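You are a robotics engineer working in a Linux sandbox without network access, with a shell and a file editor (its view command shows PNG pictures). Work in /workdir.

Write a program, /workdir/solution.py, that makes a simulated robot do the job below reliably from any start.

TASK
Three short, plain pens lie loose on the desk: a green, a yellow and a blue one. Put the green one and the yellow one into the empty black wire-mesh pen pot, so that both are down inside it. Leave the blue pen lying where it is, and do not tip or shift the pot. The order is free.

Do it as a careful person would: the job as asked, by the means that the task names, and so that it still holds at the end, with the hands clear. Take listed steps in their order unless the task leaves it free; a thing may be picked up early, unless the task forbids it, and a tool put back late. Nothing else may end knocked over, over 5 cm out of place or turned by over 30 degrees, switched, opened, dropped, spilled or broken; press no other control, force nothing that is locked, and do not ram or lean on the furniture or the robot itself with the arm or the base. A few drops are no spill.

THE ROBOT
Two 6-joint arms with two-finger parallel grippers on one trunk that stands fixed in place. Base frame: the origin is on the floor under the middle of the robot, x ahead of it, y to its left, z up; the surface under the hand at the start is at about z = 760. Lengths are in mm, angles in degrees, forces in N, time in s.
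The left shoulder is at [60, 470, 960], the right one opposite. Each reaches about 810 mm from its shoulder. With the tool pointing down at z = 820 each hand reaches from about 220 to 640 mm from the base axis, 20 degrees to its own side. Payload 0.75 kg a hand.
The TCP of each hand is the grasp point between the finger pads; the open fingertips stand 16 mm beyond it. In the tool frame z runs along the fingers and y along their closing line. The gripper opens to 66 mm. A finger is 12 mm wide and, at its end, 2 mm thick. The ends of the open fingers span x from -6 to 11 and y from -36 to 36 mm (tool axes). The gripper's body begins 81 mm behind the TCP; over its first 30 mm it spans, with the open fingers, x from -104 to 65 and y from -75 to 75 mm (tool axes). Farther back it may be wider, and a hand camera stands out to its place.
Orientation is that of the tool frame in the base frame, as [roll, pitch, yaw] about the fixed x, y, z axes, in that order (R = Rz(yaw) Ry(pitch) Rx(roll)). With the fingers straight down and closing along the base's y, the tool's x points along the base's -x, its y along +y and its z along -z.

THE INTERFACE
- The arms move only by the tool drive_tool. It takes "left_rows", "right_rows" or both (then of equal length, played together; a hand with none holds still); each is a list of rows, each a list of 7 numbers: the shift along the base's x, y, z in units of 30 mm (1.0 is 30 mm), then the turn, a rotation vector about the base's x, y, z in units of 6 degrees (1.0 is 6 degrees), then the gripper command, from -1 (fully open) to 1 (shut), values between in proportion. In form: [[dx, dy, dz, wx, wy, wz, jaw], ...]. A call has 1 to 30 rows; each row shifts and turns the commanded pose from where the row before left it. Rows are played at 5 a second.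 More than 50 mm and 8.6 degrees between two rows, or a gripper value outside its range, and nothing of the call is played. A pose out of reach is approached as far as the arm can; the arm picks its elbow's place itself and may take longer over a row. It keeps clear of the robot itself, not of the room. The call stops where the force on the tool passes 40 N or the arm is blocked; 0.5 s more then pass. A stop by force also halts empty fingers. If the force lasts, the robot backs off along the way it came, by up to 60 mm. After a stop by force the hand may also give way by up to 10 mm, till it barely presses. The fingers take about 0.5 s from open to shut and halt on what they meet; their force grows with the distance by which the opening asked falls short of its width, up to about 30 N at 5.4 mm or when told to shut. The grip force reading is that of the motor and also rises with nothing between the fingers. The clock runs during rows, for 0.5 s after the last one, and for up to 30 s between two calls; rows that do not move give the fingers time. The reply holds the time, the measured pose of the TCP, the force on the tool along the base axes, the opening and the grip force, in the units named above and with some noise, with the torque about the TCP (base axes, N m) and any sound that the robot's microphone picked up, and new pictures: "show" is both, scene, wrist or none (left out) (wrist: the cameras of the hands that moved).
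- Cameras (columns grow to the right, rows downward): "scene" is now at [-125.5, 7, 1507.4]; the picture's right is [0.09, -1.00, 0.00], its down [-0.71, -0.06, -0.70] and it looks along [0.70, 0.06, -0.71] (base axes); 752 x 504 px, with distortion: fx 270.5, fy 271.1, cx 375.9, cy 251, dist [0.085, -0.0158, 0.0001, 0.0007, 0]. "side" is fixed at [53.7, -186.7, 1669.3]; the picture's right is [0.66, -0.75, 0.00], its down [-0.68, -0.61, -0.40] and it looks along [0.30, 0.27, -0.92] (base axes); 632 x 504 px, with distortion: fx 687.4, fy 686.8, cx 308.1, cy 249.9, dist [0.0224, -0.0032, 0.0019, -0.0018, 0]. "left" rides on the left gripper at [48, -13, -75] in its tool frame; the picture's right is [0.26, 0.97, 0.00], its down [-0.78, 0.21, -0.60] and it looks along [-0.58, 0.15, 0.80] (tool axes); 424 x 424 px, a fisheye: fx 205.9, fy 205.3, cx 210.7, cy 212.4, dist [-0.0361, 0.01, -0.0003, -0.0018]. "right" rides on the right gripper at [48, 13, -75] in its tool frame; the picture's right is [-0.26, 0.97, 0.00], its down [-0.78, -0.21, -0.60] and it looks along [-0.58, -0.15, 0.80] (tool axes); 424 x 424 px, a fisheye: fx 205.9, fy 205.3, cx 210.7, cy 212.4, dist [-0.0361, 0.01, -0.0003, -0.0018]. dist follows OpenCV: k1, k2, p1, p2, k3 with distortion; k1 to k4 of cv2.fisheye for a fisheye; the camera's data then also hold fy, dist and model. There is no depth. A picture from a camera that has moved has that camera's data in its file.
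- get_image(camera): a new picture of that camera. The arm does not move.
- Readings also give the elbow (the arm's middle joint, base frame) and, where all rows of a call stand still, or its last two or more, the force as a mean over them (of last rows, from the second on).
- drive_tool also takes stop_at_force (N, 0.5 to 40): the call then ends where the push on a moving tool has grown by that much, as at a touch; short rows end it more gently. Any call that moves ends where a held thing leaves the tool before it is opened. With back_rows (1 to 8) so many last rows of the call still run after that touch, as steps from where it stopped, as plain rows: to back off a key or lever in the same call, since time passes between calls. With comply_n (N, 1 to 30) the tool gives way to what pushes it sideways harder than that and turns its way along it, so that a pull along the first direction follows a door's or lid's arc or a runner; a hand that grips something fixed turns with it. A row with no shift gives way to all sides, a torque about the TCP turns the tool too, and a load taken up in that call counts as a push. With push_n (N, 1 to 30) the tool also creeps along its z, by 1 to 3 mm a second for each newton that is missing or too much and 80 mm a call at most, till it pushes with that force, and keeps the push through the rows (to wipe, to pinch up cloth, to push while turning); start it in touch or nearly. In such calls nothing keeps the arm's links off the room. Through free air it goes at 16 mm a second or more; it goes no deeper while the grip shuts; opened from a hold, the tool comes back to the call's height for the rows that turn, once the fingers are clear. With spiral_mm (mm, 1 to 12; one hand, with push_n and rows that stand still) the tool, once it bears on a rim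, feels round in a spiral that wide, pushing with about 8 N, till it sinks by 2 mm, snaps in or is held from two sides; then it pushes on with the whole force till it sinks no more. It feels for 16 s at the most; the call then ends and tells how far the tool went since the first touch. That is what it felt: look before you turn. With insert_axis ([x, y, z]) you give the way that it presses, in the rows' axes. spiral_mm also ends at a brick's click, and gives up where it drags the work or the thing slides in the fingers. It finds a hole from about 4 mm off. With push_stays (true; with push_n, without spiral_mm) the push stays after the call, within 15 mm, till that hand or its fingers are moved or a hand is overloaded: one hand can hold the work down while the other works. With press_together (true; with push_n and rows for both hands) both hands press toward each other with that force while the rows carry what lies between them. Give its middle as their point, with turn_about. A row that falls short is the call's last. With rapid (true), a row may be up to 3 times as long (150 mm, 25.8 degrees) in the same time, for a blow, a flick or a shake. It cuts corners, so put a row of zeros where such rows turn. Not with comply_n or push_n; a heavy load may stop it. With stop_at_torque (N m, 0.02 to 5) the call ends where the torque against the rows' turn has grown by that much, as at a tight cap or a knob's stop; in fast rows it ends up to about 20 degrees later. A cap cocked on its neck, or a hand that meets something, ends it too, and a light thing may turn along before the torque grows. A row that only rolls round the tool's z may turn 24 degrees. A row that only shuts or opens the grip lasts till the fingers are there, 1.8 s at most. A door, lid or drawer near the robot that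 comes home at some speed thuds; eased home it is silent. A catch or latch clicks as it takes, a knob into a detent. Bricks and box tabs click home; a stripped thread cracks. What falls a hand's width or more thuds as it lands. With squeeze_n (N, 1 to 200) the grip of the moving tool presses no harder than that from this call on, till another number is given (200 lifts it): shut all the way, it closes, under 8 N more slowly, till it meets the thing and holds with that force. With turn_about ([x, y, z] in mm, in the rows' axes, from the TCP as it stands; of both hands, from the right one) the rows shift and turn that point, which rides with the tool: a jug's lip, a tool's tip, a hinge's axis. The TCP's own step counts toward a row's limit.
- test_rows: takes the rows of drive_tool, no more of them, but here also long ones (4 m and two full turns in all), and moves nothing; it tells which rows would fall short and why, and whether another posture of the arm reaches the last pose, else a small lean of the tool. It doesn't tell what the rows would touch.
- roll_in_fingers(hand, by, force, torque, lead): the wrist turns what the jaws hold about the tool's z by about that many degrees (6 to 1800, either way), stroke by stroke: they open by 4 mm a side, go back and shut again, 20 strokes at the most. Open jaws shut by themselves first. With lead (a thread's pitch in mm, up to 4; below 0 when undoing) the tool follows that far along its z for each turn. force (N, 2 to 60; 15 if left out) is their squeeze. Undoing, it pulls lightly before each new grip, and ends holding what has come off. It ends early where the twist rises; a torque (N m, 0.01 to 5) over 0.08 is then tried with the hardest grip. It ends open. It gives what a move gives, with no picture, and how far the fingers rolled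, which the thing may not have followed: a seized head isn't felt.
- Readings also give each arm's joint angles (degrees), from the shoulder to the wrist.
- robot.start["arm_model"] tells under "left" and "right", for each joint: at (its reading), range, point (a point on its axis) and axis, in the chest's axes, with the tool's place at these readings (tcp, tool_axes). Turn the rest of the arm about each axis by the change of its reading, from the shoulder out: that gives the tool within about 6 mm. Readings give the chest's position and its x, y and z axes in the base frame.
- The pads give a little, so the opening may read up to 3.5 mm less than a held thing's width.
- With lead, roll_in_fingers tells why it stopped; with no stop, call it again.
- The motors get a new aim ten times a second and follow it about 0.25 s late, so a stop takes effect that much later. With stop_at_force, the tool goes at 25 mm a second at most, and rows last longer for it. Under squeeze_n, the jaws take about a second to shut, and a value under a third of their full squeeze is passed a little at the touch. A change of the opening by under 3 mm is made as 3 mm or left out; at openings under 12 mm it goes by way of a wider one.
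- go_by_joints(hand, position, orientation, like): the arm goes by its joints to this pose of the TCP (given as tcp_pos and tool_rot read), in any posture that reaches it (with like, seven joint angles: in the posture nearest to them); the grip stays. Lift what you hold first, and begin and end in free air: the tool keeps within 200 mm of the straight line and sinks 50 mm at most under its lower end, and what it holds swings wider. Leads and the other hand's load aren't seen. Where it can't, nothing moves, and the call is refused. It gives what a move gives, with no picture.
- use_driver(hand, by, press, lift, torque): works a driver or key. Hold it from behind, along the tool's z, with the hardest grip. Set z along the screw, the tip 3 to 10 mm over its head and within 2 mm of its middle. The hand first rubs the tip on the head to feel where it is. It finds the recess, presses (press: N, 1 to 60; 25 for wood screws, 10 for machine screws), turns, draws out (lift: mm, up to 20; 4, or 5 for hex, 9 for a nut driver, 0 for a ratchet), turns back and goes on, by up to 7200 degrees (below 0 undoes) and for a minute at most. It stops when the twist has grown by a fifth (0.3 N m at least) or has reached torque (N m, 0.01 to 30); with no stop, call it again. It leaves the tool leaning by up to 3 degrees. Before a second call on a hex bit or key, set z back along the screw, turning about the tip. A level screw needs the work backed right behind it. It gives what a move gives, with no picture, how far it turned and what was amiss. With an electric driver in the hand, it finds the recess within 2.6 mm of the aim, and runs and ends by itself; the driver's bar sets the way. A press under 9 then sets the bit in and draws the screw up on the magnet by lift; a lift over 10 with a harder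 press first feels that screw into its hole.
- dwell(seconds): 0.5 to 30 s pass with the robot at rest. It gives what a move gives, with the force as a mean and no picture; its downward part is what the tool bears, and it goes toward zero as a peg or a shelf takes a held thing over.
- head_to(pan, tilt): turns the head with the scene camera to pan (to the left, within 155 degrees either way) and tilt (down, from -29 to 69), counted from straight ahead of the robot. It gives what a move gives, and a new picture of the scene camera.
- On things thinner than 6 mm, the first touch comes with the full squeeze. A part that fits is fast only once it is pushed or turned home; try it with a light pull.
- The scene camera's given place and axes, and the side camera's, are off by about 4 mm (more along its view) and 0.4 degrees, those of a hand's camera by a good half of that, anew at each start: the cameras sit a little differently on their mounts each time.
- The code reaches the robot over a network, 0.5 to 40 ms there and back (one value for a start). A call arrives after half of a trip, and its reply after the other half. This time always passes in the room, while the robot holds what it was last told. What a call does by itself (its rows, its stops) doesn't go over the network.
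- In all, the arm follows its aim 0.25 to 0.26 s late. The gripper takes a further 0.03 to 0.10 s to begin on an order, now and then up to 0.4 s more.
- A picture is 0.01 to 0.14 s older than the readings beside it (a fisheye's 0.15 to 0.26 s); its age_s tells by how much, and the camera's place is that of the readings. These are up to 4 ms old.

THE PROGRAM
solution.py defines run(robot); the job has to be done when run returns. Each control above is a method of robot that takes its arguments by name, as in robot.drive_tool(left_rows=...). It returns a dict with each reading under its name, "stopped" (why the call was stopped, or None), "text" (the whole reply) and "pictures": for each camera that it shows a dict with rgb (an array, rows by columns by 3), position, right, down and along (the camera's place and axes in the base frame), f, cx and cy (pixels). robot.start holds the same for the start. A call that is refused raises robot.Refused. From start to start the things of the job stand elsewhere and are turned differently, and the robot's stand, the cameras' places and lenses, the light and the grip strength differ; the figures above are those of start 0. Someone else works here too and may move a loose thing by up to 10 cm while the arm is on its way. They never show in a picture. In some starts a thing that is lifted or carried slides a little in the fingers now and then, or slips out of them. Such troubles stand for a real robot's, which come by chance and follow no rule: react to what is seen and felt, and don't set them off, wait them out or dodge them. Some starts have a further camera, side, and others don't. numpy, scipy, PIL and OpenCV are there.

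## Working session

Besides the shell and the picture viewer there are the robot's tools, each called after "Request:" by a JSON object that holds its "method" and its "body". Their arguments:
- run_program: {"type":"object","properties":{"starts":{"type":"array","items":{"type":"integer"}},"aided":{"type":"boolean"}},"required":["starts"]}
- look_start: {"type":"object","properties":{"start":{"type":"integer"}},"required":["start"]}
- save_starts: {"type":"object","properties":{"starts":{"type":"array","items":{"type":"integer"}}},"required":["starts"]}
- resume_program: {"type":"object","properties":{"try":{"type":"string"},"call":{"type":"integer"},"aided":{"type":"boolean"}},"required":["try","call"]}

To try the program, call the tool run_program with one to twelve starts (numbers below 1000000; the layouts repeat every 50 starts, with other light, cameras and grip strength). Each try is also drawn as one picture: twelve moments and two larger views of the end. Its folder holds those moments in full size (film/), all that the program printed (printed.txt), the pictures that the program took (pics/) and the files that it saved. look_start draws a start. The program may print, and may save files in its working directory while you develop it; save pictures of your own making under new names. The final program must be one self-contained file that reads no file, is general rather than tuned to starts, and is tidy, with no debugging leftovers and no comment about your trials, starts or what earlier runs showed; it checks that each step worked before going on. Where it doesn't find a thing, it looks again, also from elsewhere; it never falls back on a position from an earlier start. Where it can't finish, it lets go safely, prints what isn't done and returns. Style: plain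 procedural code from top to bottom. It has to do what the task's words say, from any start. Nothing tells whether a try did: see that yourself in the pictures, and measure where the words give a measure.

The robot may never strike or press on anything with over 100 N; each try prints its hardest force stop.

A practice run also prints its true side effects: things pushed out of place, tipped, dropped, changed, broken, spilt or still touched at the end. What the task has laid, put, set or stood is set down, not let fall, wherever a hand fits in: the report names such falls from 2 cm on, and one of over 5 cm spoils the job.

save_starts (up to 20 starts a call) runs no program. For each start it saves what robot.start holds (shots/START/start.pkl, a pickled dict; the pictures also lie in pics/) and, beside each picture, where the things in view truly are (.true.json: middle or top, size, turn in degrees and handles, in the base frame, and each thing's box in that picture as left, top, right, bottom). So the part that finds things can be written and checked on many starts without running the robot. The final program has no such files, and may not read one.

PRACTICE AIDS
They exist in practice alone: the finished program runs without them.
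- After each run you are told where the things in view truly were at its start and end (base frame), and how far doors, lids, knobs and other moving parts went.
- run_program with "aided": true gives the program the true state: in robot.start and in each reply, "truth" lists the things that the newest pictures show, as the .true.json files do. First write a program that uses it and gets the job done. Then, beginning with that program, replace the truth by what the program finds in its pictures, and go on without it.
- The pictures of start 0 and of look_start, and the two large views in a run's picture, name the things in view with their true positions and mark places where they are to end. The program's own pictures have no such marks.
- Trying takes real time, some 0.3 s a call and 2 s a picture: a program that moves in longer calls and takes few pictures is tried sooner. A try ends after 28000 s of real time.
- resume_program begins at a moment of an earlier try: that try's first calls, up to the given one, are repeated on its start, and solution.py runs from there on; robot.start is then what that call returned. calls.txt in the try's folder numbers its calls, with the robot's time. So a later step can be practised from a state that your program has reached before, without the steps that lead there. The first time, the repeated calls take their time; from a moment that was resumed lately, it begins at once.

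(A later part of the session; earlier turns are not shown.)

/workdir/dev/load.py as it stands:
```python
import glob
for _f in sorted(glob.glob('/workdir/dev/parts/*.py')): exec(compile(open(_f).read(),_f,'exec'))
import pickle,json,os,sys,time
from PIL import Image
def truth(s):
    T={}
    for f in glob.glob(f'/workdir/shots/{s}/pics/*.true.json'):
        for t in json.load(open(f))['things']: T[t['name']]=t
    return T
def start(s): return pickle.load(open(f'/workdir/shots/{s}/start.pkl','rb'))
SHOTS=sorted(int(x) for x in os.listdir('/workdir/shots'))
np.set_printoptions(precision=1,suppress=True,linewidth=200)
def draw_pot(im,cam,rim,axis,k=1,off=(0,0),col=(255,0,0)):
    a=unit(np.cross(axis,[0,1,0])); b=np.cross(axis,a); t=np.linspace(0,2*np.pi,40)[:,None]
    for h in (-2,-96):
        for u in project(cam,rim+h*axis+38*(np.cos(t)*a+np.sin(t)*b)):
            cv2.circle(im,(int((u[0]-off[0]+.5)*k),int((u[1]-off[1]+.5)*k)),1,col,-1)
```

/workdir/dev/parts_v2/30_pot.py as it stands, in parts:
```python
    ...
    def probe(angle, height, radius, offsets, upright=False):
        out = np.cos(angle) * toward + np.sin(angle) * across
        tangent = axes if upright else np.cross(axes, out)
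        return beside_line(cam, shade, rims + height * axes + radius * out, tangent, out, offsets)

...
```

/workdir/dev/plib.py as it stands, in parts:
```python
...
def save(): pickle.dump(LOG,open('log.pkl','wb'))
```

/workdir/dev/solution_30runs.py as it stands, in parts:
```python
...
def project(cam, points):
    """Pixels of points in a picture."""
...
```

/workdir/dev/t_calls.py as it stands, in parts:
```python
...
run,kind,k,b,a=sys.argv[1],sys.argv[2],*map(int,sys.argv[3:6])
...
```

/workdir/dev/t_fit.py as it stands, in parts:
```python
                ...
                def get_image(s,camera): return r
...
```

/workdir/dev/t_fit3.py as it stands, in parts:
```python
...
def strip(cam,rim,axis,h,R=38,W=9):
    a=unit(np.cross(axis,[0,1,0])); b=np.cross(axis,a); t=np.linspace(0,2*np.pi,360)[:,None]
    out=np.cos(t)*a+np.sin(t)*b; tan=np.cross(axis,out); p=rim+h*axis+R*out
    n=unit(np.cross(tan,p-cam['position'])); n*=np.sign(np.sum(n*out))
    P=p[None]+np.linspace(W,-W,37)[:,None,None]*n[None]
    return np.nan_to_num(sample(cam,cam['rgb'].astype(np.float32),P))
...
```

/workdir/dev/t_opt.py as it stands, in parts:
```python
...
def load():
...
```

```bash
cd /workdir && grep -n "release\|put\|offset\|down\|tip\|ROUND" runs/038_start42/notes.txt; cat dev/t_calls.py; ls dev/probe; cat > solution.py <<'EOF'
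import pickle
import numpy as np
def run(robot):
    out = [robot.start]
    out.append(robot.get_image(camera="left"))
    out.append(robot.get_image(camera="scene"))
    try:
        out.append(robot.get_image(camera="side"))
    except Exception as e:
        print(e)
    for r in out[:2]:
        print({k: np.round(r[k], 1).tolist() for k in r if k.startswith("left_")})
    for t in out[1].get("truth") or []:
        if "mini" in t["name"] or "pot" in t["name"]:
            print({k: v for k, v in t.items() if k != "box"})
    pickle.dump(out, open("probe.pkl", "wb"))
EOF
```

```text
3:ROUND 0
32:   tip 0.39 54.0
34:release heading=-128.44 tilt=20.0 fall=12.03 cost=12.03
36:put 95.0 [401.  -44.7 864.3]
37:   tip 0.34 53.0
38:   offset [ 11.8  14.9 -26.4] 11.22
40:put 55.0 [403.7 -42.5 863.5]
41:   tip 0.38 54.0
42:   offset [ 11.8  14.9 -26.4] 12.03
44:put 22.0 [403.7 -38.5 859.9]
45:down [-0.8 -0.2  1. ] [404.7 -38.6 861.7] 0.5
46:ROUND 1
74:   tip 0.53 49.0
76:release heading=124.08 tilt=25.0 fall=13.17 cost=15.5
78:put 95.0 [408.2 -40.3 856.9]
79:   tip 0.57 49.0
80:   offset [  7.8 -11.6 -19. ] 13.17
82:put 55.0 [408.4 -43.  854.6]
83:   tip 0.62 49.0
84:   offset [  7.8 -11.6 -19. ] 13.17
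86:put 22.0 [409.5 -41.5 854.5]
87:down [-1.3 -0.5  2.2] [410.8 -41.3 854.1] 0.41
88:ROUND 2
# t_calls.py RUN NOTE k before after : calls around the k-th note of that kind
exec(open('/workdir/dev/load.py').read())
run,kind,k,b,a=sys.argv[1],sys.argv[2],*map(int,sys.argv[3:6])
L=pickle.load(open(f'/workdir/runs/{run}/log.pkl','rb'))
j=[i for i,(n,kk,r) in enumerate(L) if n=='note' and str(kk[0]).strip()==kind][k]
idx=[i for i,x in enumerate(L) if x[0]=='drive_tool']
for i in [i for i in idx if i<j][-b:]+[i for i in idx if i>j][:a]:
    n,kk,r=L[i]; h='left' if 'left_rows' in kk else 'right'; rows=np.array(kk[h+'_rows'])
    R=Rotation.from_euler('xyz',r[h+'_tool_rot'],degrees=True)
    T={t['name']:t for t in r.get('truth') or []}
    print(i,h[0],len(rows),'cmd',rows[:,:3].sum(0)*30,'pinch',r[h+'_tcp_pos']+R.apply(PINCH),'F',np.array(r[h+'_wrist_force']),'w',r[h+'_grip_width'],'q',np.round(r[h+'_joint angles']).astype(int)[[0,1,3,4,5,6]],*[(n[:5],t['centre'],t['foot_top_z'][0]) for n,t in T.items() if len(sys.argv)>6 and n in(sys.argv[6]+' mini pen','pen pot')])
    t=r['text'].split('\n')[0]
    if 'short' in r['text'] or r['stopped']: print('     ',t[:330])
bg.py
grip.py
plat.py
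rim.py
```

Request:
{"method": "resume_program", "body": {"try": "037_start42", "call": 100, "aided": true}}

```text
start 42: the program ran to its end; ended at 185 s after 3 calls; force stops 0; side effects: mini pen yellow is still touched; pen pot is still touched; picture: runs/039_start42/film.png
truly, at the start (base frame, mm): green mini pen middle [400.0, -120.0, 763.0], turned -70.0 degrees; pen pot middle [408.0, -44.0, 809.0], turned 80.0 degrees; yellow mini pen middle [400.0, 120.0, 763.0], turned -110.0 degrees; blue mini pen middle [400.0, 220.0, 763.0], turned -110.0 degrees; cream note card middle [540.0, 190.0, 761.0], turned -90.0 degrees; floral pocket mirror middle [541.0, -145.0, 765.0], turned -130.0 degrees
truly, at the end (base frame, mm): green mini pen middle [413.0, -51.0, 786.0], turned 170.0 degrees; pen pot middle [408.0, -44.0, 809.0], turned 79.0 degrees; yellow mini pen middle [413.0, -52.0, 803.0], turned 58.0 degrees; floral pocket mirror middle [541.0, -145.0, 765.0], turned -130.0 degrees; order pad middle [585.0, 40.0, 764.0], turned -86.0 degrees; grey floral bag clip lever middle [570.0, -232.0, 781.0], turned to -0.0 degrees (shut 0.0, open 20.0); grey floral bag clip middle [572.0, -230.0, 775.0], turned -55.0 degrees; pink flower magnet middle [638.0, -202.0, 783.0], turned -90.0 degrees; lemon print bag clip lever middle [577.0, -268.0, 781.0], turned to -0.0 degrees (shut 0.0, open 20.0); lemon print bag clip middle [580.0, -267.0, 775.0], turned -69.0 degrees; cream note card middle [540.0, 190.0, 761.0], turned -90.0 degrees; yellow flower magnet middle [636.0, -226.0, 783.0], turned -90.0 degrees; blue mini pen middle [400.0, 220.0, 763.0], turned -110.0 degrees; mint sticky note pad middle [654.0, -217.0, 774.0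], turned -85.0 degrees; flower charm middle [668.0, -223.0, 785.0], turned -90.0 degrees; correction tape supply reel middle [641.0, -284.0, 775.0], turned to -0.0 degrees (shut 0.0, open 360.0)
truly, parts that move: ink pad lid turns from 0 (shut) to 178 (open) degrees: -0 at the start, -0 to -0 on the way, -0 at the end; lemon print bag clip lever turns from 0 (shut) to 20 (open) degrees: -0 at the start, -0 to -0 on the way, -0 at the end; grey floral bag clip lever turns from 0 (shut) to 20 (open) degrees: -0 at the start, -0 to -0 on the way, -0 at the end; correction tape supply reel turns from 0 (shut) to 360 (open) degrees: -0 at the start, -0 to -0 on the way, -0 at the end
{'left_tcp_pos': [417.4, -50.5, 835.1], 'left_tool_rot': [176.7, 31.4, 122.5], 'left_wrist_force': [3.3, -5.6, 8.0], 'left_mean force': [3.3, -5.0, 8.0], 'left_ft_torque': [0.1, 0.4, -0.0], 'left_grip_width': 5.1, 'left_gripper_force': 33.8, 'left_joint angles': [56.4, 45.0, 0.0, 69.5, -4.7, 34.2, 2.9], 'left_elbow': [201.0, 258.0, 1130.0]}
{}
{'name': 'green mini pen', 'centre': [413.0, -51.0, 786.0], 'size': [7.0, 7.0, 80.0], 'yaw': 170.0, 'tilt': 59, 'foot_top_z': [761.0, 811.0]}
{'name': 'pen pot', 'centre': [408.0, -44.0, 809.0], 'size': [80.0, 80.0, 98.0], 'yaw': 79.0, 'tilt': 1, 'foot_top_z': [760.0, 859.0]}
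{'name': 'yellow mini pen', 'centre': [413.0, -52.0, 803.0], 'size': [7.0, 7.0, 80.0], 'yaw': 58.0, 'tilt': 26, 'foot_top_z': [765.0, 841.0]}
{'name': 'blue mini pen', 'centre': [400.0, 220.0, 763.0], 'size': [7.0, 7.0, 80.0], 'yaw': -110.0, 'tilt': 90, 'foot_top_z': [760.0, 767.0]}
```

```bash
cd /workdir && ls runs/039_start42/pics | tail; python3 - <<'EOF'
exec(open('/workdir/dev/load.py').read())
from PIL import Image
out=pickle.load(open('runs/039_start42/probe.pkl','rb'))
ims=[]
ims.append(Image.fromarray(out[1]['pictures']['left']['rgb']).resize((700,700),Image.LANCZOS))
for r,n in ((out[2],'scene'),(out[3],'side')):
    cam=r['pictures'][n]; u,v=project(cam,np.array([408.,-44,840])).astype(int); w=40 if n=='scene' else 80
    ims.append(Image.fromarray(cam['rgb']).crop((u-w,v-w,u+w,v+w)).resize((600,600),Image.LANCZOS))
sheet=Image.new('RGB',(1900,700)); x=0
for im in ims: sheet.paste(im.point(lambda v:min(255,int(255*(v/255)**0.55))),(x,0)); x+=im.size[0]
sheet.save('dev/s42b.png')
EOF
```

```text
128_left.json
128_left.png
129_scene.json
129_scene.png
130_side.json
130_side.png
```

View /workdir/dev/s42b.png

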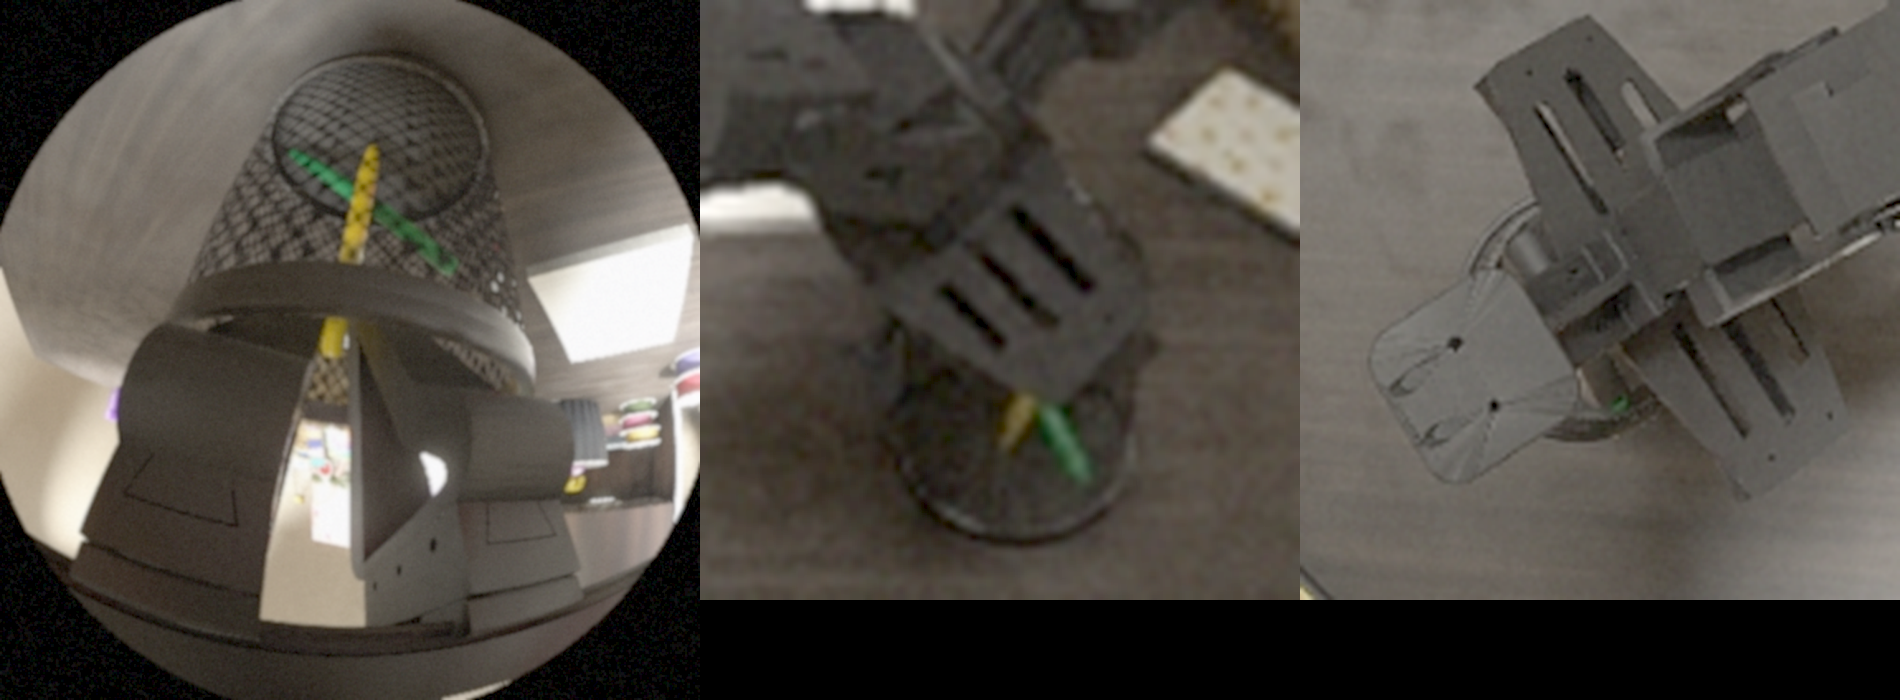

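Request:
{"method": "resume_program", "body": {"try": "037_start42", "call": 96, "aided": true}}

```text
start 42: the program ran to its end; ended at 178 s after 3 calls; force stops 0; side effects: mini pen yellow is still touched; picture: runs/040_start42/film.png
truly, at the start (base frame, mm): green mini pen middle [400.0, -120.0, 763.0], turned -70.0 degrees; pen pot middle [408.0, -44.0, 809.0], turned 80.0 degrees; yellow mini pen middle [400.0, 120.0, 763.0], turned -110.0 degrees; blue mini pen middle [400.0, 220.0, 763.0], turned -110.0 degrees; cream note card middle [540.0, 190.0, 761.0], turned -90.0 degrees; floral pocket mirror middle [541.0, -145.0, 765.0], turned -130.0 degrees
truly, at the end (base frame, mm): green mini pen middle [412.0, -51.0, 785.0], turned 176.0 degrees; pen pot middle [408.0, -44.0, 809.0], turned 80.0 degrees; yellow mini pen middle [416.0, -60.0, 857.0], turned 57.0 degrees; floral pocket mirror middle [541.0, -145.0, 765.0], turned -130.0 degrees; order pad middle [585.0, 40.0, 764.0], turned -86.0 degrees; grey floral bag clip lever middle [570.0, -232.0, 781.0], turned to -0.0 degrees (shut 0.0, open 20.0); grey floral bag clip middle [572.0, -230.0, 775.0], turned -55.0 degrees; pink flower magnet middle [638.0, -202.0, 783.0], turned -90.0 degrees; lemon print bag clip lever middle [577.0, -268.0, 781.0], turned to -0.0 degrees (shut 0.0, open 20.0); lemon print bag clip middle [580.0, -267.0, 775.0], turned -69.0 degrees; yellow flower magnet middle [636.0, -226.0, 783.0], turned -90.0 degrees; cream note card middle [540.0, 190.0, 761.0], turned -90.0 degrees; blue mini pen middle [400.0, 220.0, 763.0], turned -110.0 degrees; mint sticky note pad middle [654.0, -217.0, 774.0], turned -85.0 degrees; flower charm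 middle [668.0, -223.0, 785.0], turned -90.0 degrees; correction tape supply reel middle [641.0, -284.0, 775.0], turned to -0.0 degrees (shut 0.0, open 360.0)
truly, parts that move: ink pad lid turns from 0 (shut) to 178 (open) degrees: -0 at the start, -0 to -0 on the way, -0 at the end; lemon print bag clip lever turns from 0 (shut) to 20 (open) degrees: -0 at the start, -0 to -0 on the way, -0 at the end; grey floral bag clip lever turns from 0 (shut) to 20 (open) degrees: -0 at the start, -0 to -0 on the way, -0 at the end; correction tape supply reel turns from 0 (shut) to 360 (open) degrees: -0 at the start, -0 to -0 on the way, -0 at the end
{'left_tcp_pos': [417.1, -55.4, 890.5], 'left_tool_rot': [176.1, 34.0, 121.9], 'left_wrist_force': [-11.7, 17.9, 0.6], 'left_ft_torque': [0.2, 0.2, 0.0], 'left_grip_width': 5.1, 'left_gripper_force': 32.9, 'left_joint angles': [56.8, 40.2, 0.0, 68.3, -5.2, 37.7, 3.0], 'left_elbow': [191.0, 269.9, 1151.0]}
{}
{'name': 'green mini pen', 'centre': [412.0, -51.0, 785.0], 'size': [7.0, 7.0, 80.0], 'yaw': 176.0, 'tilt': 60, 'foot_top_z': [761.0, 809.0]}
{'name': 'pen pot', 'centre': [408.0, -44.0, 809.0], 'size': [80.0, 80.0, 98.0], 'yaw': 80.0, 'tilt': 0, 'foot_top_z': [760.0, 858.0]}
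{'name': 'yellow mini pen', 'centre': [416.0, -60.0, 857.0], 'size': [7.0, 7.0, 80.0], 'yaw': 57.0, 'tilt': 16, 'foot_top_z': [817.0, 897.0]}
{'name': 'blue mini pen', 'centre': [400.0, 220.0, 763.0], 'size': [7.0, 7.0, 80.0], 'yaw': -110.0, 'tilt': 90, 'foot_top_z': [760.0, 767.0]}
```

Request:
{"method": "resume_program", "body": {"try": "037_start42", "call": 97, "aided": true}}

```text
start 42: the program ran to its end; ended at 181 s after 3 calls; force stops 0; side effects: mini pen yellow is still touched; mini pen yellow does not stay where it was left; picture: runs/041_start42/film.png
truly, at the start (base frame, mm): green mini pen middle [400.0, -120.0, 763.0], turned -70.0 degrees; pen pot middle [408.0, -44.0, 809.0], turned 80.0 degrees; yellow mini pen middle [400.0, 120.0, 763.0], turned -110.0 degrees; blue mini pen middle [400.0, 220.0, 763.0], turned -110.0 degrees; cream note card middle [540.0, 190.0, 761.0], turned -90.0 degrees; floral pocket mirror middle [541.0, -145.0, 765.0], turned -130.0 degrees
truly, at the end (base frame, mm): green mini pen middle [412.0, -50.0, 784.0], turned 175.0 degrees; pen pot middle [408.0, -44.0, 809.0], turned 80.0 degrees; yellow mini pen middle [416.0, -62.0, 825.0], turned 58.0 degrees; floral pocket mirror middle [541.0, -145.0, 765.0], turned -130.0 degrees; order pad middle [585.0, 40.0, 764.0], turned -86.0 degrees; grey floral bag clip lever middle [570.0, -232.0, 781.0], turned to -0.0 degrees (shut 0.0, open 20.0); grey floral bag clip middle [572.0, -230.0, 775.0], turned -55.0 degrees; lemon print bag clip lever middle [577.0, -268.0, 781.0], turned to -0.0 degrees (shut 0.0, open 20.0); pink flower magnet middle [638.0, -202.0, 783.0], turned -90.0 degrees; lemon print bag clip middle [580.0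, -267.0, 775.0], turned -69.0 degrees; yellow flower magnet middle [636.0, -226.0, 783.0], turned -90.0 degrees; cream note card middle [540.0, 190.0, 761.0], turned -90.0 degrees; mint sticky note pad middle [654.0, -217.0, 774.0], turned -85.0 degrees; blue mini pen middle [400.0, 220.0, 763.0], turned -110.0 degrees; flower charm middle [668.0, -223.0, 785.0], turned -90.0 degrees; correction tape supply reel middle [641.0, -284.0, 775.0], turned to -0.0 degrees (shut 0.0, open 360.0)
truly, parts that move: grey floral bag clip lever turns from 0 (shut) to 20 (open) degrees: -0 at the start, -0 to -0 on the way, -0 at the end; lemon print bag clip lever turns from 0 (shut) to 20 (open) degrees: -0 at the start, -0 to -0 on the way, -0 at the end; correction tape supply reel turns from 0 (shut) to 360 (open) degrees: -0 at the start, -0 to -0 on the way, -0 at the end
{'left_tcp_pos': [418.3, -57.4, 857.8], 'left_tool_rot': [177.6, 34.1, 122.9], 'left_wrist_force': [-2.9, 1.4, 7.6], 'left_mean force': [-2.6, 1.8, 8.0], 'left_ft_torque': [0.3, 0.2, -0.0], 'left_grip_width': 5.1, 'left_gripper_force': 33.8, 'left_joint angles': [56.4, 43.1, 0.0, 69.4, -3.7, 33.5, 2.5], 'left_elbow': [197.0, 263.0, 1138.0]}
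{}
{'name': 'green mini pen', 'centre': [412.0, -50.0, 784.0], 'size': [7.0, 7.0, 80.0], 'yaw': 175.0, 'tilt': 61, 'foot_top_z': [761.0, 808.0]}
{'name': 'pen pot', 'centre': [408.0, -44.0, 809.0], 'size': [80.0, 80.0, 98.0], 'yaw': 80.0, 'tilt': 0, 'foot_top_z': [760.0, 858.0]}
{'name': 'yellow mini pen', 'centre': [416.0, -62.0, 825.0], 'size': [7.0, 7.0, 80.0], 'yaw': 58.0, 'tilt': 18, 'foot_top_z': [785.0, 864.0]}
{'name': 'blue mini pen', 'centre': [400.0, 220.0, 763.0], 'size': [7.0, 7.0, 80.0], 'yaw': -110.0, 'tilt': 90, 'foot_top_z': [760.0, 767.0]}
```

```bash
cd /workdir && cp dev/solution_30runs.py solution.py && cat dev/load.py && cat > dev/t_desc.py <<'EOF'
exec(open('/workdir/dev/load.py').read())
import glob
rowsout=[]; free=[]
for run in sorted(sum([glob.glob(f'/workdir/runs/{a}_*') for a in sys.argv[1:]],[])):
    try: L=pickle.load(open(run+'/log.pkl','rb'))
    except Exception: continue
    last={}
    stage=None; seq=[]
    for n,k,r in L:
        if n=='note':
            t=str(k[0]).strip()
            if t=='release': stage='95'; seq=[]
            elif t=='put':
                rowsout.append((run[-12:],stage,seq)); stage={95.0:'55',55.0:'22',22.0:'end'}[k[1]]; seq=[]
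            elif t=='down': rowsout.append((run[-12:],stage,seq)); stage=None
            elif t=='TROUBLE': stage=None
            continue
        if n=='start':
            for h in('left','right'): last[h]=np.array(r[h+'_tcp_pos'])
        if n=='drive_tool':
            h='left' if 'left_rows' in k else 'right'; rows=np.array(k[h+'_rows']); cmd=rows[:,:3].sum(0)*30
            now=np.array(r[h+'_tcp_pos'])
            if stage: seq.append((cmd,now-last[h],r[h+'_wrist_force'][2]))
            last[h]=now
for st in('95','55','22','end'):
    S=[x for x in rowsout if x[1]==st]
    n=np.array([len(x[2]) for x in S]); miss=np.array([x[2][0][1]-x[2][0][0] for x in S])
    print(st,len(S),'calls',np.bincount(n),'dz pct',np.percentile(miss[:,2],[0,5,50,95,100]).round(1),'dxy max',np.percentile(np.linalg.norm(miss[:,:2],axis=1),[50,95,100]).round(1),'Fz',np.percentile([x[2][0][2] for x in S],[0,5,50,95,100]).round(1))
    for x in S:
        if len(x[2])>1 and st!='95': print('   ',x[0],[(np.round(c,1).tolist(),np.round(m,1).tolist(),round(f,1)) for c,m,f in x[2]])
EOF
python3 dev/t_desc.py 027 028 029 030 031 032 034 038; sed -n 55,125p dev/parts/50_move.py; sed -n 105,140p dev/parts/70_task.py
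```

```text
import glob
for _f in sorted(glob.glob('/workdir/dev/parts/*.py')): exec(compile(open(_f).read(),_f,'exec'))
import pickle,json,os,sys,time
from PIL import Image
def truth(s):
    T={}
    for f in glob.glob(f'/workdir/shots/{s}/pics/*.true.json'):
        for t in json.load(open(f))['things']: T[t['name']]=t
    return T
def start(s): return pickle.load(open(f'/workdir/shots/{s}/start.pkl','rb'))
SHOTS=sorted(int(x) for x in os.listdir('/workdir/shots'))
np.set_printoptions(precision=1,suppress=True,linewidth=200)
def draw_pot(im,cam,rim,axis,k=1,off=(0,0),col=(255,0,0)):
    a=unit(np.cross(axis,[0,1,0])); b=np.cross(axis,a); t=np.linspace(0,2*np.pi,40)[:,None]
    for h in (-2,-96):
        for u in project(cam,rim+h*axis+38*(np.cos(t)*a+np.sin(t)*b)):
            cv2.circle(im,(int((u[0]-off[0]+.5)*k),int((u[1]-off[1]+.5)*k)),1,col,-1)
95 101 calls [ 0 96  5] dz pct [-24.1  -3.7  -0.9   1.5   4.4] dxy max [1.9 3.7 4.8] Fz [-7.4 -6.8 -4.   2.8  6.2]
55 101 calls [ 0 94  7] dz pct [-24.7 -18.4   4.6   7.6  32.1] dxy max [2.7 4.5 6.3] Fz [-2.4 -0.1  5.8  7.1  7.4]
    027_start202 [([1.1, 2.2, -53.3], [-1.2, 0.2, -24.7], 5.7), ([2.9, 4.0, -7.3], [1.6, 2.4, -12.3], -0.8)]
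    029_start302 [([-4.0, -0.0, -59.4], [-1.9, -1.0, -27.3], 6.8), ([0.5, 3.6, -6.8], [-0.9, 1.7, -12.1], 0.4)]
    s/030_start2 [([-4.1, -3.3, -27.1], [-5.3, -3.9, -51.8], 1.5), ([2.3, 2.2, 14.5], [-1.6, 2.1, 10.3], -8.1)]
    030_start252 [([-3.9, -1.8, -56.9], [-1.0, -3.0, -27.0], 4.9), ([0.3, 4.2, -5.1], [-0.9, 2.4, -6.6], 2.1)]
    /030_start67 [([-0.0, 5.2, -23.5], [-1.5, 3.8, -43.1], 0.5), ([2.1, 0.6, 7.1], [1.7, 0.3, 7.1], 1.2)]
    034_start500 [([-4.8, -1.3, -30.9], [-4.2, -2.9, -44.2], 1.0), ([1.0, 4.3, 17.5], [0.1, 3.5, 5.8], -6.9)]
    034_start504 [([4.2, 6.7, -62.9], [3.2, 6.0, -31.9], 5.9), ([-1.1, -5.4, -5.5], [-0.9, -3.0, -10.6], -1.1)]
22 101 calls [ 0 96  5] dz pct [-22.9  -3.6   0.4  21.1  30.2] dxy max [1.8 3.9 4.7] Fz [-1.4 -0.4  5.4  6.6  6.8]
    s/030_start2 [([2.6, 5.9, -50.3], [5.3, 5.8, -23.2], -0.4), ([-1.1, 0.4, -9.5], [-2.5, 0.3, -9.3], -1.1)]
    030_start352 [([-1.6, 2.3, -52.7], [1.3, 1.7, -25.5], 5.6), ([0.5, 2.3, -6.1], [-1.2, -0.2, -10.5], -0.2)]
    /031_start67 [([3.0, -7.5, -43.2], [5.0, -6.0, -22.0], 1.3), ([-3.3, 0.5, -9.2], [-3.5, 1.6, -11.9], -1.6)]
    032_start117 [([-0.6, 4.8, -16.3], [-1.6, 6.6, -39.2], -1.4), ([-3.3, -3.2, 6.7], [-1.4, -1.8, 6.9], -1.7)]
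    034_start500 [([0.3, -2.3, -51.9], [-0.4, 0.7, -21.7], 5.5), ([2.4, 1.6, -6.4], [1.0, -0.8, -10.6], -0.4)]
end 101 calls [ 0 98  3] dz pct [-6.9 -4.6  0.3  5.2 23.1] dxy max [2.2 4.7 5.2] Fz [1.7 2.3 5.4 6.6 7.4]
    027_start105 [([8.2, 5.1, -28.1], [4.5, 4.9, -22.0], 1.7), ([1.0, -0.1, -9.7], [1.4, 0.5, -9.0], 0.0)]
    /028_start67 [([2.5, -7.4, -54.8], [2.8, -4.0, -42.3], 1.8), ([-1.3, -1.6, -4.8], [0.1, -1.3, -4.7], 0.5)]
    032_start117 [([1.1, -1.5, -68.4], [1.1, -2.5, -45.3], 5.0), ([1.2, -3.0, -5.0], [0.6, -0.6, -9.3], -0.1)]

def settle(robot, arm, pinch, rotation, step, within):
    """Move, then correct until the readings are close to the aim."""
    for _ in range(4):
        move(robot, arm, pinch, rotation, step)
        miss = np.linalg.norm(tool_pose(arm)[0] - pinch)
        if miss < within:
            return
    if miss > within + 4.0:
        raise Trouble(f"the {arm['hand']} hand stays {miss:.0f} mm from its place")


def set_jaws(robot, arm, opening):
    arm["jaw"] = 1.0 - opening / 33.0
    try:
        play(robot, arm, np.zeros((4, 6)))
    except Trouble:   # a pen that shifts between the fingers ends the call early
        play(robot, arm, np.zeros((4, 6)))


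def grip(robot, arm):
    """Shut the fingers; whether they hold a pen squarely and firmly.

    A weak hold is taken anew. Empty fingers stay shut, so as not to shove a pen beside them.
    """
    for reopened in (11.0, 11.0, PICK_OPENING):
        set_jaws(robot, arm, 0.0)
        note('   grip', opening_of(arm), arm["reading"][arm["hand"] + "_gripper_force"])
        if 4.6 < opening_of(arm) < 6.3 and arm["reading"][arm["hand"] + "_gripper_force"] > 12.0:
            return True
        if opening_of(arm) < 1.5:
            break
        set_jaws(robot, arm, reopened)
    return False


def touch_desk(robot, arm):
    """Sink along the line of sight until the fingertips rest on something, then ease off."""
    way, short = sight_line(arm, tool_pose(arm)[1]), []
    while tool_pose(arm)[0][2] > DESK_Z - 15.0 and len(short) < 25:
        before = tool_pose(arm)[0]
        move(robot, arm, before - 3.0 * way)
        short.append(3.0 - before[2] + tool_pose(arm)[0][2])
        note('   touch', tool_pose(arm)[0], arm['reading'][arm['hand'] + '_wrist_force'])
        if sum(short[-2:]) > 4.5 and arm["reading"][arm["hand"] + "_wrist_force"][2] > 10.0:
            play(robot, arm, [[0.0, 0.0, sum(short[-3:]) / 30.0, 0.0, 0.0, 0.0]])
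            note('   eased', tool_pose(arm)[0], arm['reading'][arm['hand'] + '_wrist_force'])
            return
    raise Trouble(f"the {arm['hand']} hand doesn't feel the desk")


def rise(robot, arm):
    """Straight up till the hand and its pen are higher than the pot; slowly at first."""
    for height, step in ((min(tool_pose(arm)[0][2] + 30.0, CARRY_Z), 10.0), (CARRY_Z, 25.0)):
        pinch = tool_pose(arm)[0]
        if pinch[2] < height - 10.0:
            move(robot, arm, np.r_[pinch[:2], height], step=step)


def park(robot, arm):
    """Out of the other hand's way and out of the head camera's view of the pot."""
    place = np.array([330.0, arm["side"] * 330.0, CARRY_Z + 30.0])
    if np.linalg.norm(tool_pose(arm)[0] - place) > 30.0:
        rise(robot, arm)
        move(robot, arm, place, tool_rotation(arm["side"] * 150.0, 0.0))
    rise(robot, arm)


def put(robot, arm, rim):
    """Lower the held pen into the pot step by step, watching both, and let go at the bottom."""
    cam = look_at(robot, arm, rim) or look(robot, arm)
    tip = see_tip(arm, cam)
    rim = follow_pot(arm, cam, rim, 50.0)
    plan = plan_release(arm, rim, tip)
    if plan is None:
        lay_down(robot, arm, rim)
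        raise Trouble(f"the {arm['hand']} hand doesn't reach into the pot")
    note('release', plan)
    rotation = tool_rotation(plan["heading"], -plan["tilt"])
    offset = release_offset(plan["heading"], plan["tilt"], tip)[0]
    for height, step, slack in ((95.0, 25.0, 28.0), (55.0, 12.0, 12.0), (22.0, 12.0, 8.0)):
        settle(robot, arm, rim + np.r_[offset[:2], max(height, offset[2] + 10.0)], rotation, step, 7.0)
        cam = look(robot, arm)
        seen = see_pot(arm, cam, around(rim, 130.0))
        note('put', height, seen)
        if seen is None or apart(seen, rim) > slack:
            raise Trouble("the pot isn't seen where it was")
        rim = seen
        if height > 50.0:
            offset, cost = release_offset(plan["heading"], plan["tilt"], see_tip(arm, cam))
            note('   offset', offset, cost)
            if cost > plan["fall"] + 12.0:
                raise Trouble("the pen has slid in the fingers")
    settle(robot, arm, rim + offset, rotation, 6.0, 4.5)
    note('down', tool_pose(arm)[0] - rim - offset, *search_pot(look(robot, arm), around(rim, 20.0), 0.5)[::2])
    set_jaws(robot, arm, RELEASE_OPENING)
    arm["grasp"] = None
    rise(robot, arm)


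def lay_down(robot, arm, rim):
```

```bash
cd /workdir && cat > dev/t_desc2.py <<'EOF'
exec(open('/workdir/dev/load.py').read())
import glob
E=[]
for run in sorted(sum([glob.glob(f'/workdir/runs/{a}_*') for a in sys.argv[1:]],[])):
    try: L=pickle.load(open(run+'/log.pkl','rb'))
    except Exception: continue
    seq=None; nput=0; prev=None
    for n,k,r in L:
        if n=='note':
            t=str(k[0]).strip()
            if t=='release': plan=k[1]
            if t=='put' and k[1]==22.0: seq=[]; T=None
            if t=='TROUBLE': seq=None
            if t=='down':
                aim=seq[-1][0]-k[1]; nput+=1
                E.append((run[-12:],nput,plan['tilt'],prevp-aim,[(p-aim,f,q) for p,f,q in seq],T,prevq)); seq=None
            continue
        if n=='get_image' and seq is not None: T={t['name']:t for t in r.get('truth') or []}
        if n=='drive_tool':
            h='left' if 'left_rows' in k else 'right'
            R=Rotation.from_euler('xyz',r[h+'_tool_rot'],degrees=True); p=r[h+'_tcp_pos']+R.apply(PINCH)
            q=np.array(r[h+'_joint angles'])[[0,1,3,4,5,6]]
            if seq is None: prevp=p; prevq=q
            else: seq.append((p,r[h+'_wrist_force'][2],q))
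m=np.array([e[4][0][0] for e in E]); print(len(E),'first miss z',np.percentile(m[:,2],[0,2,10,50,90,98,100]),'xy',np.percentile(np.linalg.norm(m[:,:2],axis=1),[50,90,100]))
for e in sorted(E,key=lambda e:-e[4][0][0][2])[:10]+sorted(E,key=lambda e:e[4][0][0][2])[:3]:
    print(e[:4],[(a,round(f,1)) for a,f,q in e[4]],'dq',e[4][0][2]-e[6],[(n[:3],t['foot_top_z'][0],t['tilt']) for n,t in e[5].items() if n in('green mini pen','yellow mini pen','pen pot')])
dq=np.array([e[4][0][2]-e[6] for e in E]); print('dq range',dq.min(0),dq.max(0))
print('tip z at release',np.percentile([max((t for n,t in e[5].items() if n in('green mini pen','yellow mini pen') and np.linalg.norm(np.subtract(t['centre'],e[5]['pen pot']['centre'])[:2])<40),key=lambda t:t['centre'][2])['foot_top_z'][0] for e in E if e[5] and 'pen pot' in e[5]],[0,10,50,90,100]))
EOF
python3 dev/t_desc2.py 027 028 029 030 031 032 034 038; cat dev/t_fall.py | head -30
```

```text
101 first miss z [-3.5 -2.8 -0.9  0.4  2.1  4.5  9.7] xy [1.5 2.5 4.2]
('027_start105', 1, np.float64(40.0), array([-5.3, -4.7, 32. ])) [(array([-1. ,  0.1,  9.7]), 1.7), (array([0.3, 0.5, 0.7]), 0.0)] dq [-0.3  3.7 -3.3  1.6  1.1 -1.2] [('gre', 782.0, 10), ('pen', 760.0, 0), ('yel', 760.0, 90)]
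('032_start117', 1, np.float64(15.0), array([-1.8,  3.5, 53. ])) [(array([-0.6,  1.1,  7.7]), 5.0), (array([-0.2,  0.7, -1.7]), -0.1)] dq [ 0.2  3.9  2.  -0.7 -5.6  0.8] [('gre', 759.0, 90), ('pen', 760.0, 0), ('yel', 768.0, 33)]
('/028_start67', 2, np.float64(15.0), array([-2.9,  5.4, 46.8])) [(array([-0.1,  1.8,  4.5]), 1.8), (array([-0.1,  0.6, -0.3]), 0.5)] dq [ 0.3  4.7 -0.3 -1.2 -3.2  0.6] [('gre', 764.0, 10), ('pen', 760.0, 0), ('yel', 780.0, 146)]
('s/027_start2', 2, np.float64(15.0), array([-0.3,  2.3, 54.1])) [(array([-0.5,  2.1,  3.7]), 6.3)] dq [ 0.1  4.6  2.4 -0.8 -6.1  0.5] [('gre', 761.0, 63), ('pen', 760.0, 0), ('yel', 781.0, 34)]
('s/030_start2', 2, np.float64(20.0), array([-2.4,  0.3, 46.5])) [(array([ 0.3, -0.7,  3.5]), 4.6)] dq [-0.3  3.5  3.3  0.4 -8.   0.2] [('gre', 762.0, 62), ('pen', 760.0, 0), ('yel', 774.0, 33)]
('/027_start52', 1, np.float64(25.0), array([-1.8, -3. , 37.4])) [(array([2.3, 1.3, 3.5]), 5.5)] dq [ 0.4  2.5  2.6 -1.9 -6.4  0.6] [('gre', 780.0, 24), ('pen', 760.0, 0), ('yel', 760.0, 90)]
('034_start504', 2, np.float64(40.0), array([-1.4,  0.6, 33.9])) [(array([ 0.4, -0.1,  3.3]), 3.8)] dq [-0.3  3.2 -0.3  0.2 -2.2  0.7] [('gre', 762.0, 63), ('pen', 760.0, 0), ('yel', 780.0, 11)]
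('034_start504', 1, np.float64(20.0), array([-1.4, -1.8, 45.2])) [(array([ 0.2, -0.2,  2.5]), 6.6)] dq [ 0.   3.   3.1  0.  -6.6  0. ] [('gre', 774.0, 32), ('pen', 760.0, 0), ('yel', 760.0, 90)]
('032_start255', 2, np.float64(15.0), array([-2.9, -0.5, 50.9])) [(array([0.5, 0.2, 2.2]), 5.7)] dq [-0.4  4.4  3.   1.  -7.4 -1.6] [('gre', 763.0, 16), ('pen', 760.0, 0), ('yel', 781.0, 39)]
('/038_start42', 2, np.float64(25.0), array([-1.2, -0.9, 38.1])) [(array([-1.3, -0.5,  2.2]), 6.1)] dq [-0.2  1.5  4.4  0.7 -7.   0.5] [('gre', 761.0, 60), ('pen', 760.0, 0), ('yel', 777.0, 27)]
('034_start500', 2, np.float64(20.0), array([-2. ,  5.7, 48.9])) [(array([-1.7, -0. , -3.5]), 2.8)] dq [ 0.3  6.5 -0.8  0.4 -3.4 -0.2] [('gre', 761.0, 60), ('pen', 760.0, 0), ('yel', 772.0, 38)]
('s/027_start2', 1, np.float64(25.0), array([-3.4, -1.1, 42.1])) [(array([-1.9, -1.4, -3.2]), 2.7)] dq [-0.7  3.7  1.8  2.6 -4.6 -2.4] [('gre', 771.0, 24), ('pen', 760.0, 0), ('yel', 760.0, 90)]
('032_start117', 2, np.float64(20.0), array([-2. , -3.6, 51.2])) [(array([-0.7, -0.8, -2.8]), 2.3)] dq [ 0.1  5.6  0.3 -0.2 -4.2  0.1] [('gre', 770.0, 32), ('pen', 760.0, 0), ('yel', 761.0, 61)]
dq range [ -0.7   0.8  -3.3  -1.9 -12.9  -2.9] [0.9 6.8 9.8 2.8 1.1 2.1]
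tip z at release [766. 770. 774. 779. 782.]
exec(open('/workdir/dev/load.py').read())
def note(*a): pass
for gt in (46,42,38,34,30,26,22,18,14):
    tip=(PEN_LENGTH-9)*level(86.0-gt)[[1,2,0]]
    out=[]
    for tilt in range(5,61,5):
        o,c=release_offset(0.0,float(tilt),tip); out.append(f'{tilt}:{c:.0f}({o[0]:.0f},{o[2]:.0f})')
    rot=tool_rotation(-20.,gt); P=np.array([0,0,763.5-8])+rot.apply(hand_points(22.))
    print(gt,'back',round(P[P[:,2]<832,0].min()),' '.join(out))
```

```bash
cd /workdir && cat > dev/t_desc3.py <<'EOF'
exec(open('/workdir/dev/load.py').read())
import glob,collections
C=collections.Counter()
for run in sorted(sum([glob.glob(f'/workdir/runs/{a}_*') for a in sys.argv[1:]],[])):
    try: L=pickle.load(open(run+'/log.pkl','rb'))
    except Exception: continue
    seq=None
    for n,k,r in L:
        if n=='note':
            t=str(k[0]).strip()
            if t=='pick' and k[1]==20.0: seq=[]
            if t=='TROUBLE': seq=None
            if t=='touch' and seq is not None:
                C[len(seq)-1]+=1
                if len(seq)>3: print(run[-12:],np.diff(seq[:-1],axis=0).round(1).tolist())
                seq=None
        elif n=='drive_tool' and seq is not None:
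            h='left' if 'left_rows' in k else 'right'; seq.append(np.array(r[h+'_tcp_pos']))
print(C)
EOF
python3 dev/t_desc3.py 027 028 029 030 031 032 034 038
cat > solution.py <<'EOF'
import numpy as np
def run(robot):
    jaw = 1.0 - 13.0 / 33.0
    def show(r):
        print(np.round(r["left_tcp_pos"], 1), np.round(r["left_wrist_force"], 1), r["left_grip_width"], r["stopped"])
    show(robot.start)
    show(robot.drive_tool(left_rows=[[0, 0, 0, 0, 0, 0, jaw]] * 4))
    for t in robot.get_image(camera="left").get("truth") or []:
        if t["name"] in ("green mini pen", "yellow mini pen", "pen pot"):
            print({k: v for k, v in t.items() if k != "box"})
    show(robot.drive_tool(left_rows=[[0, 0, 0.33, 0, 0, 0, jaw]] * 5 + [[0, 0, 0.8, 0, 0, 0, jaw]] * 4))
    robot.get_image(camera="left")
EOF
```

```text
/031_start67 [[-2.4, 3.6, -2.7], [0.8, -0.9, 1.7]]
Counter({1: 147, 2: 3, 3: 1})
```

Request:
{"method": "resume_program", "body": {"try": "037_start42", "call": 97, "aided": true}}

```text
start 42: the program ran to its end; ended at 185 s after 4 calls; force stops 0; side effects: none; picture: runs/042_start42/film.png
truly, at the start (base frame, mm): green mini pen middle [400.0, -120.0, 763.0], turned -70.0 degrees; pen pot middle [408.0, -44.0, 809.0], turned 80.0 degrees; yellow mini pen middle [400.0, 120.0, 763.0], turned -110.0 degrees; blue mini pen middle [400.0, 220.0, 763.0], turned -110.0 degrees; cream note card middle [540.0, 190.0, 761.0], turned -90.0 degrees; floral pocket mirror middle [541.0, -145.0, 765.0], turned -130.0 degrees
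truly, at the end (base frame, mm): green mini pen middle [412.0, -50.0, 785.0], turned 175.0 degrees; pen pot middle [408.0, -44.0, 809.0], turned 80.0 degrees; yellow mini pen middle [404.0, -48.0, 788.0], turned 28.0 degrees; floral pocket mirror middle [541.0, -145.0, 765.0], turned -130.0 degrees; order pad middle [585.0, 40.0, 764.0], turned -86.0 degrees; grey floral bag clip lever middle [570.0, -232.0, 781.0], turned to -0.0 degrees (shut 0.0, open 20.0); grey floral bag clip middle [572.0, -230.0, 775.0], turned -55.0 degrees; pink flower magnet middle [638.0, -202.0, 783.0], turned -90.0 degrees; lemon print bag clip lever middle [577.0, -268.0, 781.0], turned to -0.0 degrees (shut 0.0, open 20.0); lemon print bag clip middle [580.0, -267.0, 775.0], turned -69.0 degrees; yellow flower magnet middle [636.0, -226.0, 783.0], turned -90.0 degrees; cream note card middle [540.0, 190.0, 761.0], turned -90.0 degrees; mint sticky note pad middle [654.0, -217.0, 774.0], turned -85.0 degrees; blue mini pen middle [400.0, 220.0, 763.0], turned -110.0 degrees; long marker cap middle [571.0, -368.0, 775.0], turned 83.0 degrees; flower charm middle [668.0, -223.0, 785.0], turned -90.0 degrees
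truly, parts that move: grey floral bag clip lever turns from 0 (shut) to 20 (open) degrees: -0 at the start, -0 to -0 on the way, -0 at the end; lemon print bag clip lever turns from 0 (shut) to 20 (open) degrees: -0 at the start, -0 to -0 on the way, -0 at the end; correction tape supply reel turns from 0 (shut) to 360 (open) degrees: -0 at the start, -0 to -0 on the way, -0 at the end
[418.3 -57.4 857.8] [-2.9  1.4  7.6] 5.1 None
[418.4 -55.5 850.7] [ 2.  -3.8  4.3] 13.3 None
{'name': 'green mini pen', 'centre': [412.0, -50.0, 785.0], 'size': [7.0, 7.0, 80.0], 'yaw': 175.0, 'tilt': 60, 'foot_top_z': [761.0, 809.0]}
{'name': 'pen pot', 'centre': [408.0, -44.0, 809.0], 'size': [80.0, 80.0, 98.0], 'yaw': 80.0, 'tilt': 0, 'foot_top_z': [760.0, 858.0]}
{'name': 'yellow mini pen', 'centre': [404.0, -48.0, 788.0], 'size': [7.0, 7.0, 80.0], 'yaw': 28.0, 'tilt': 56, 'foot_top_z': [761.0, 814.0]}
[418.5 -54.8 964.2] [-1.1  0.4 -8. ] 13.3 None
```

```bash
cd /workdir && cp dev/solution_30runs.py solution.py
```

```text
(no output)
```

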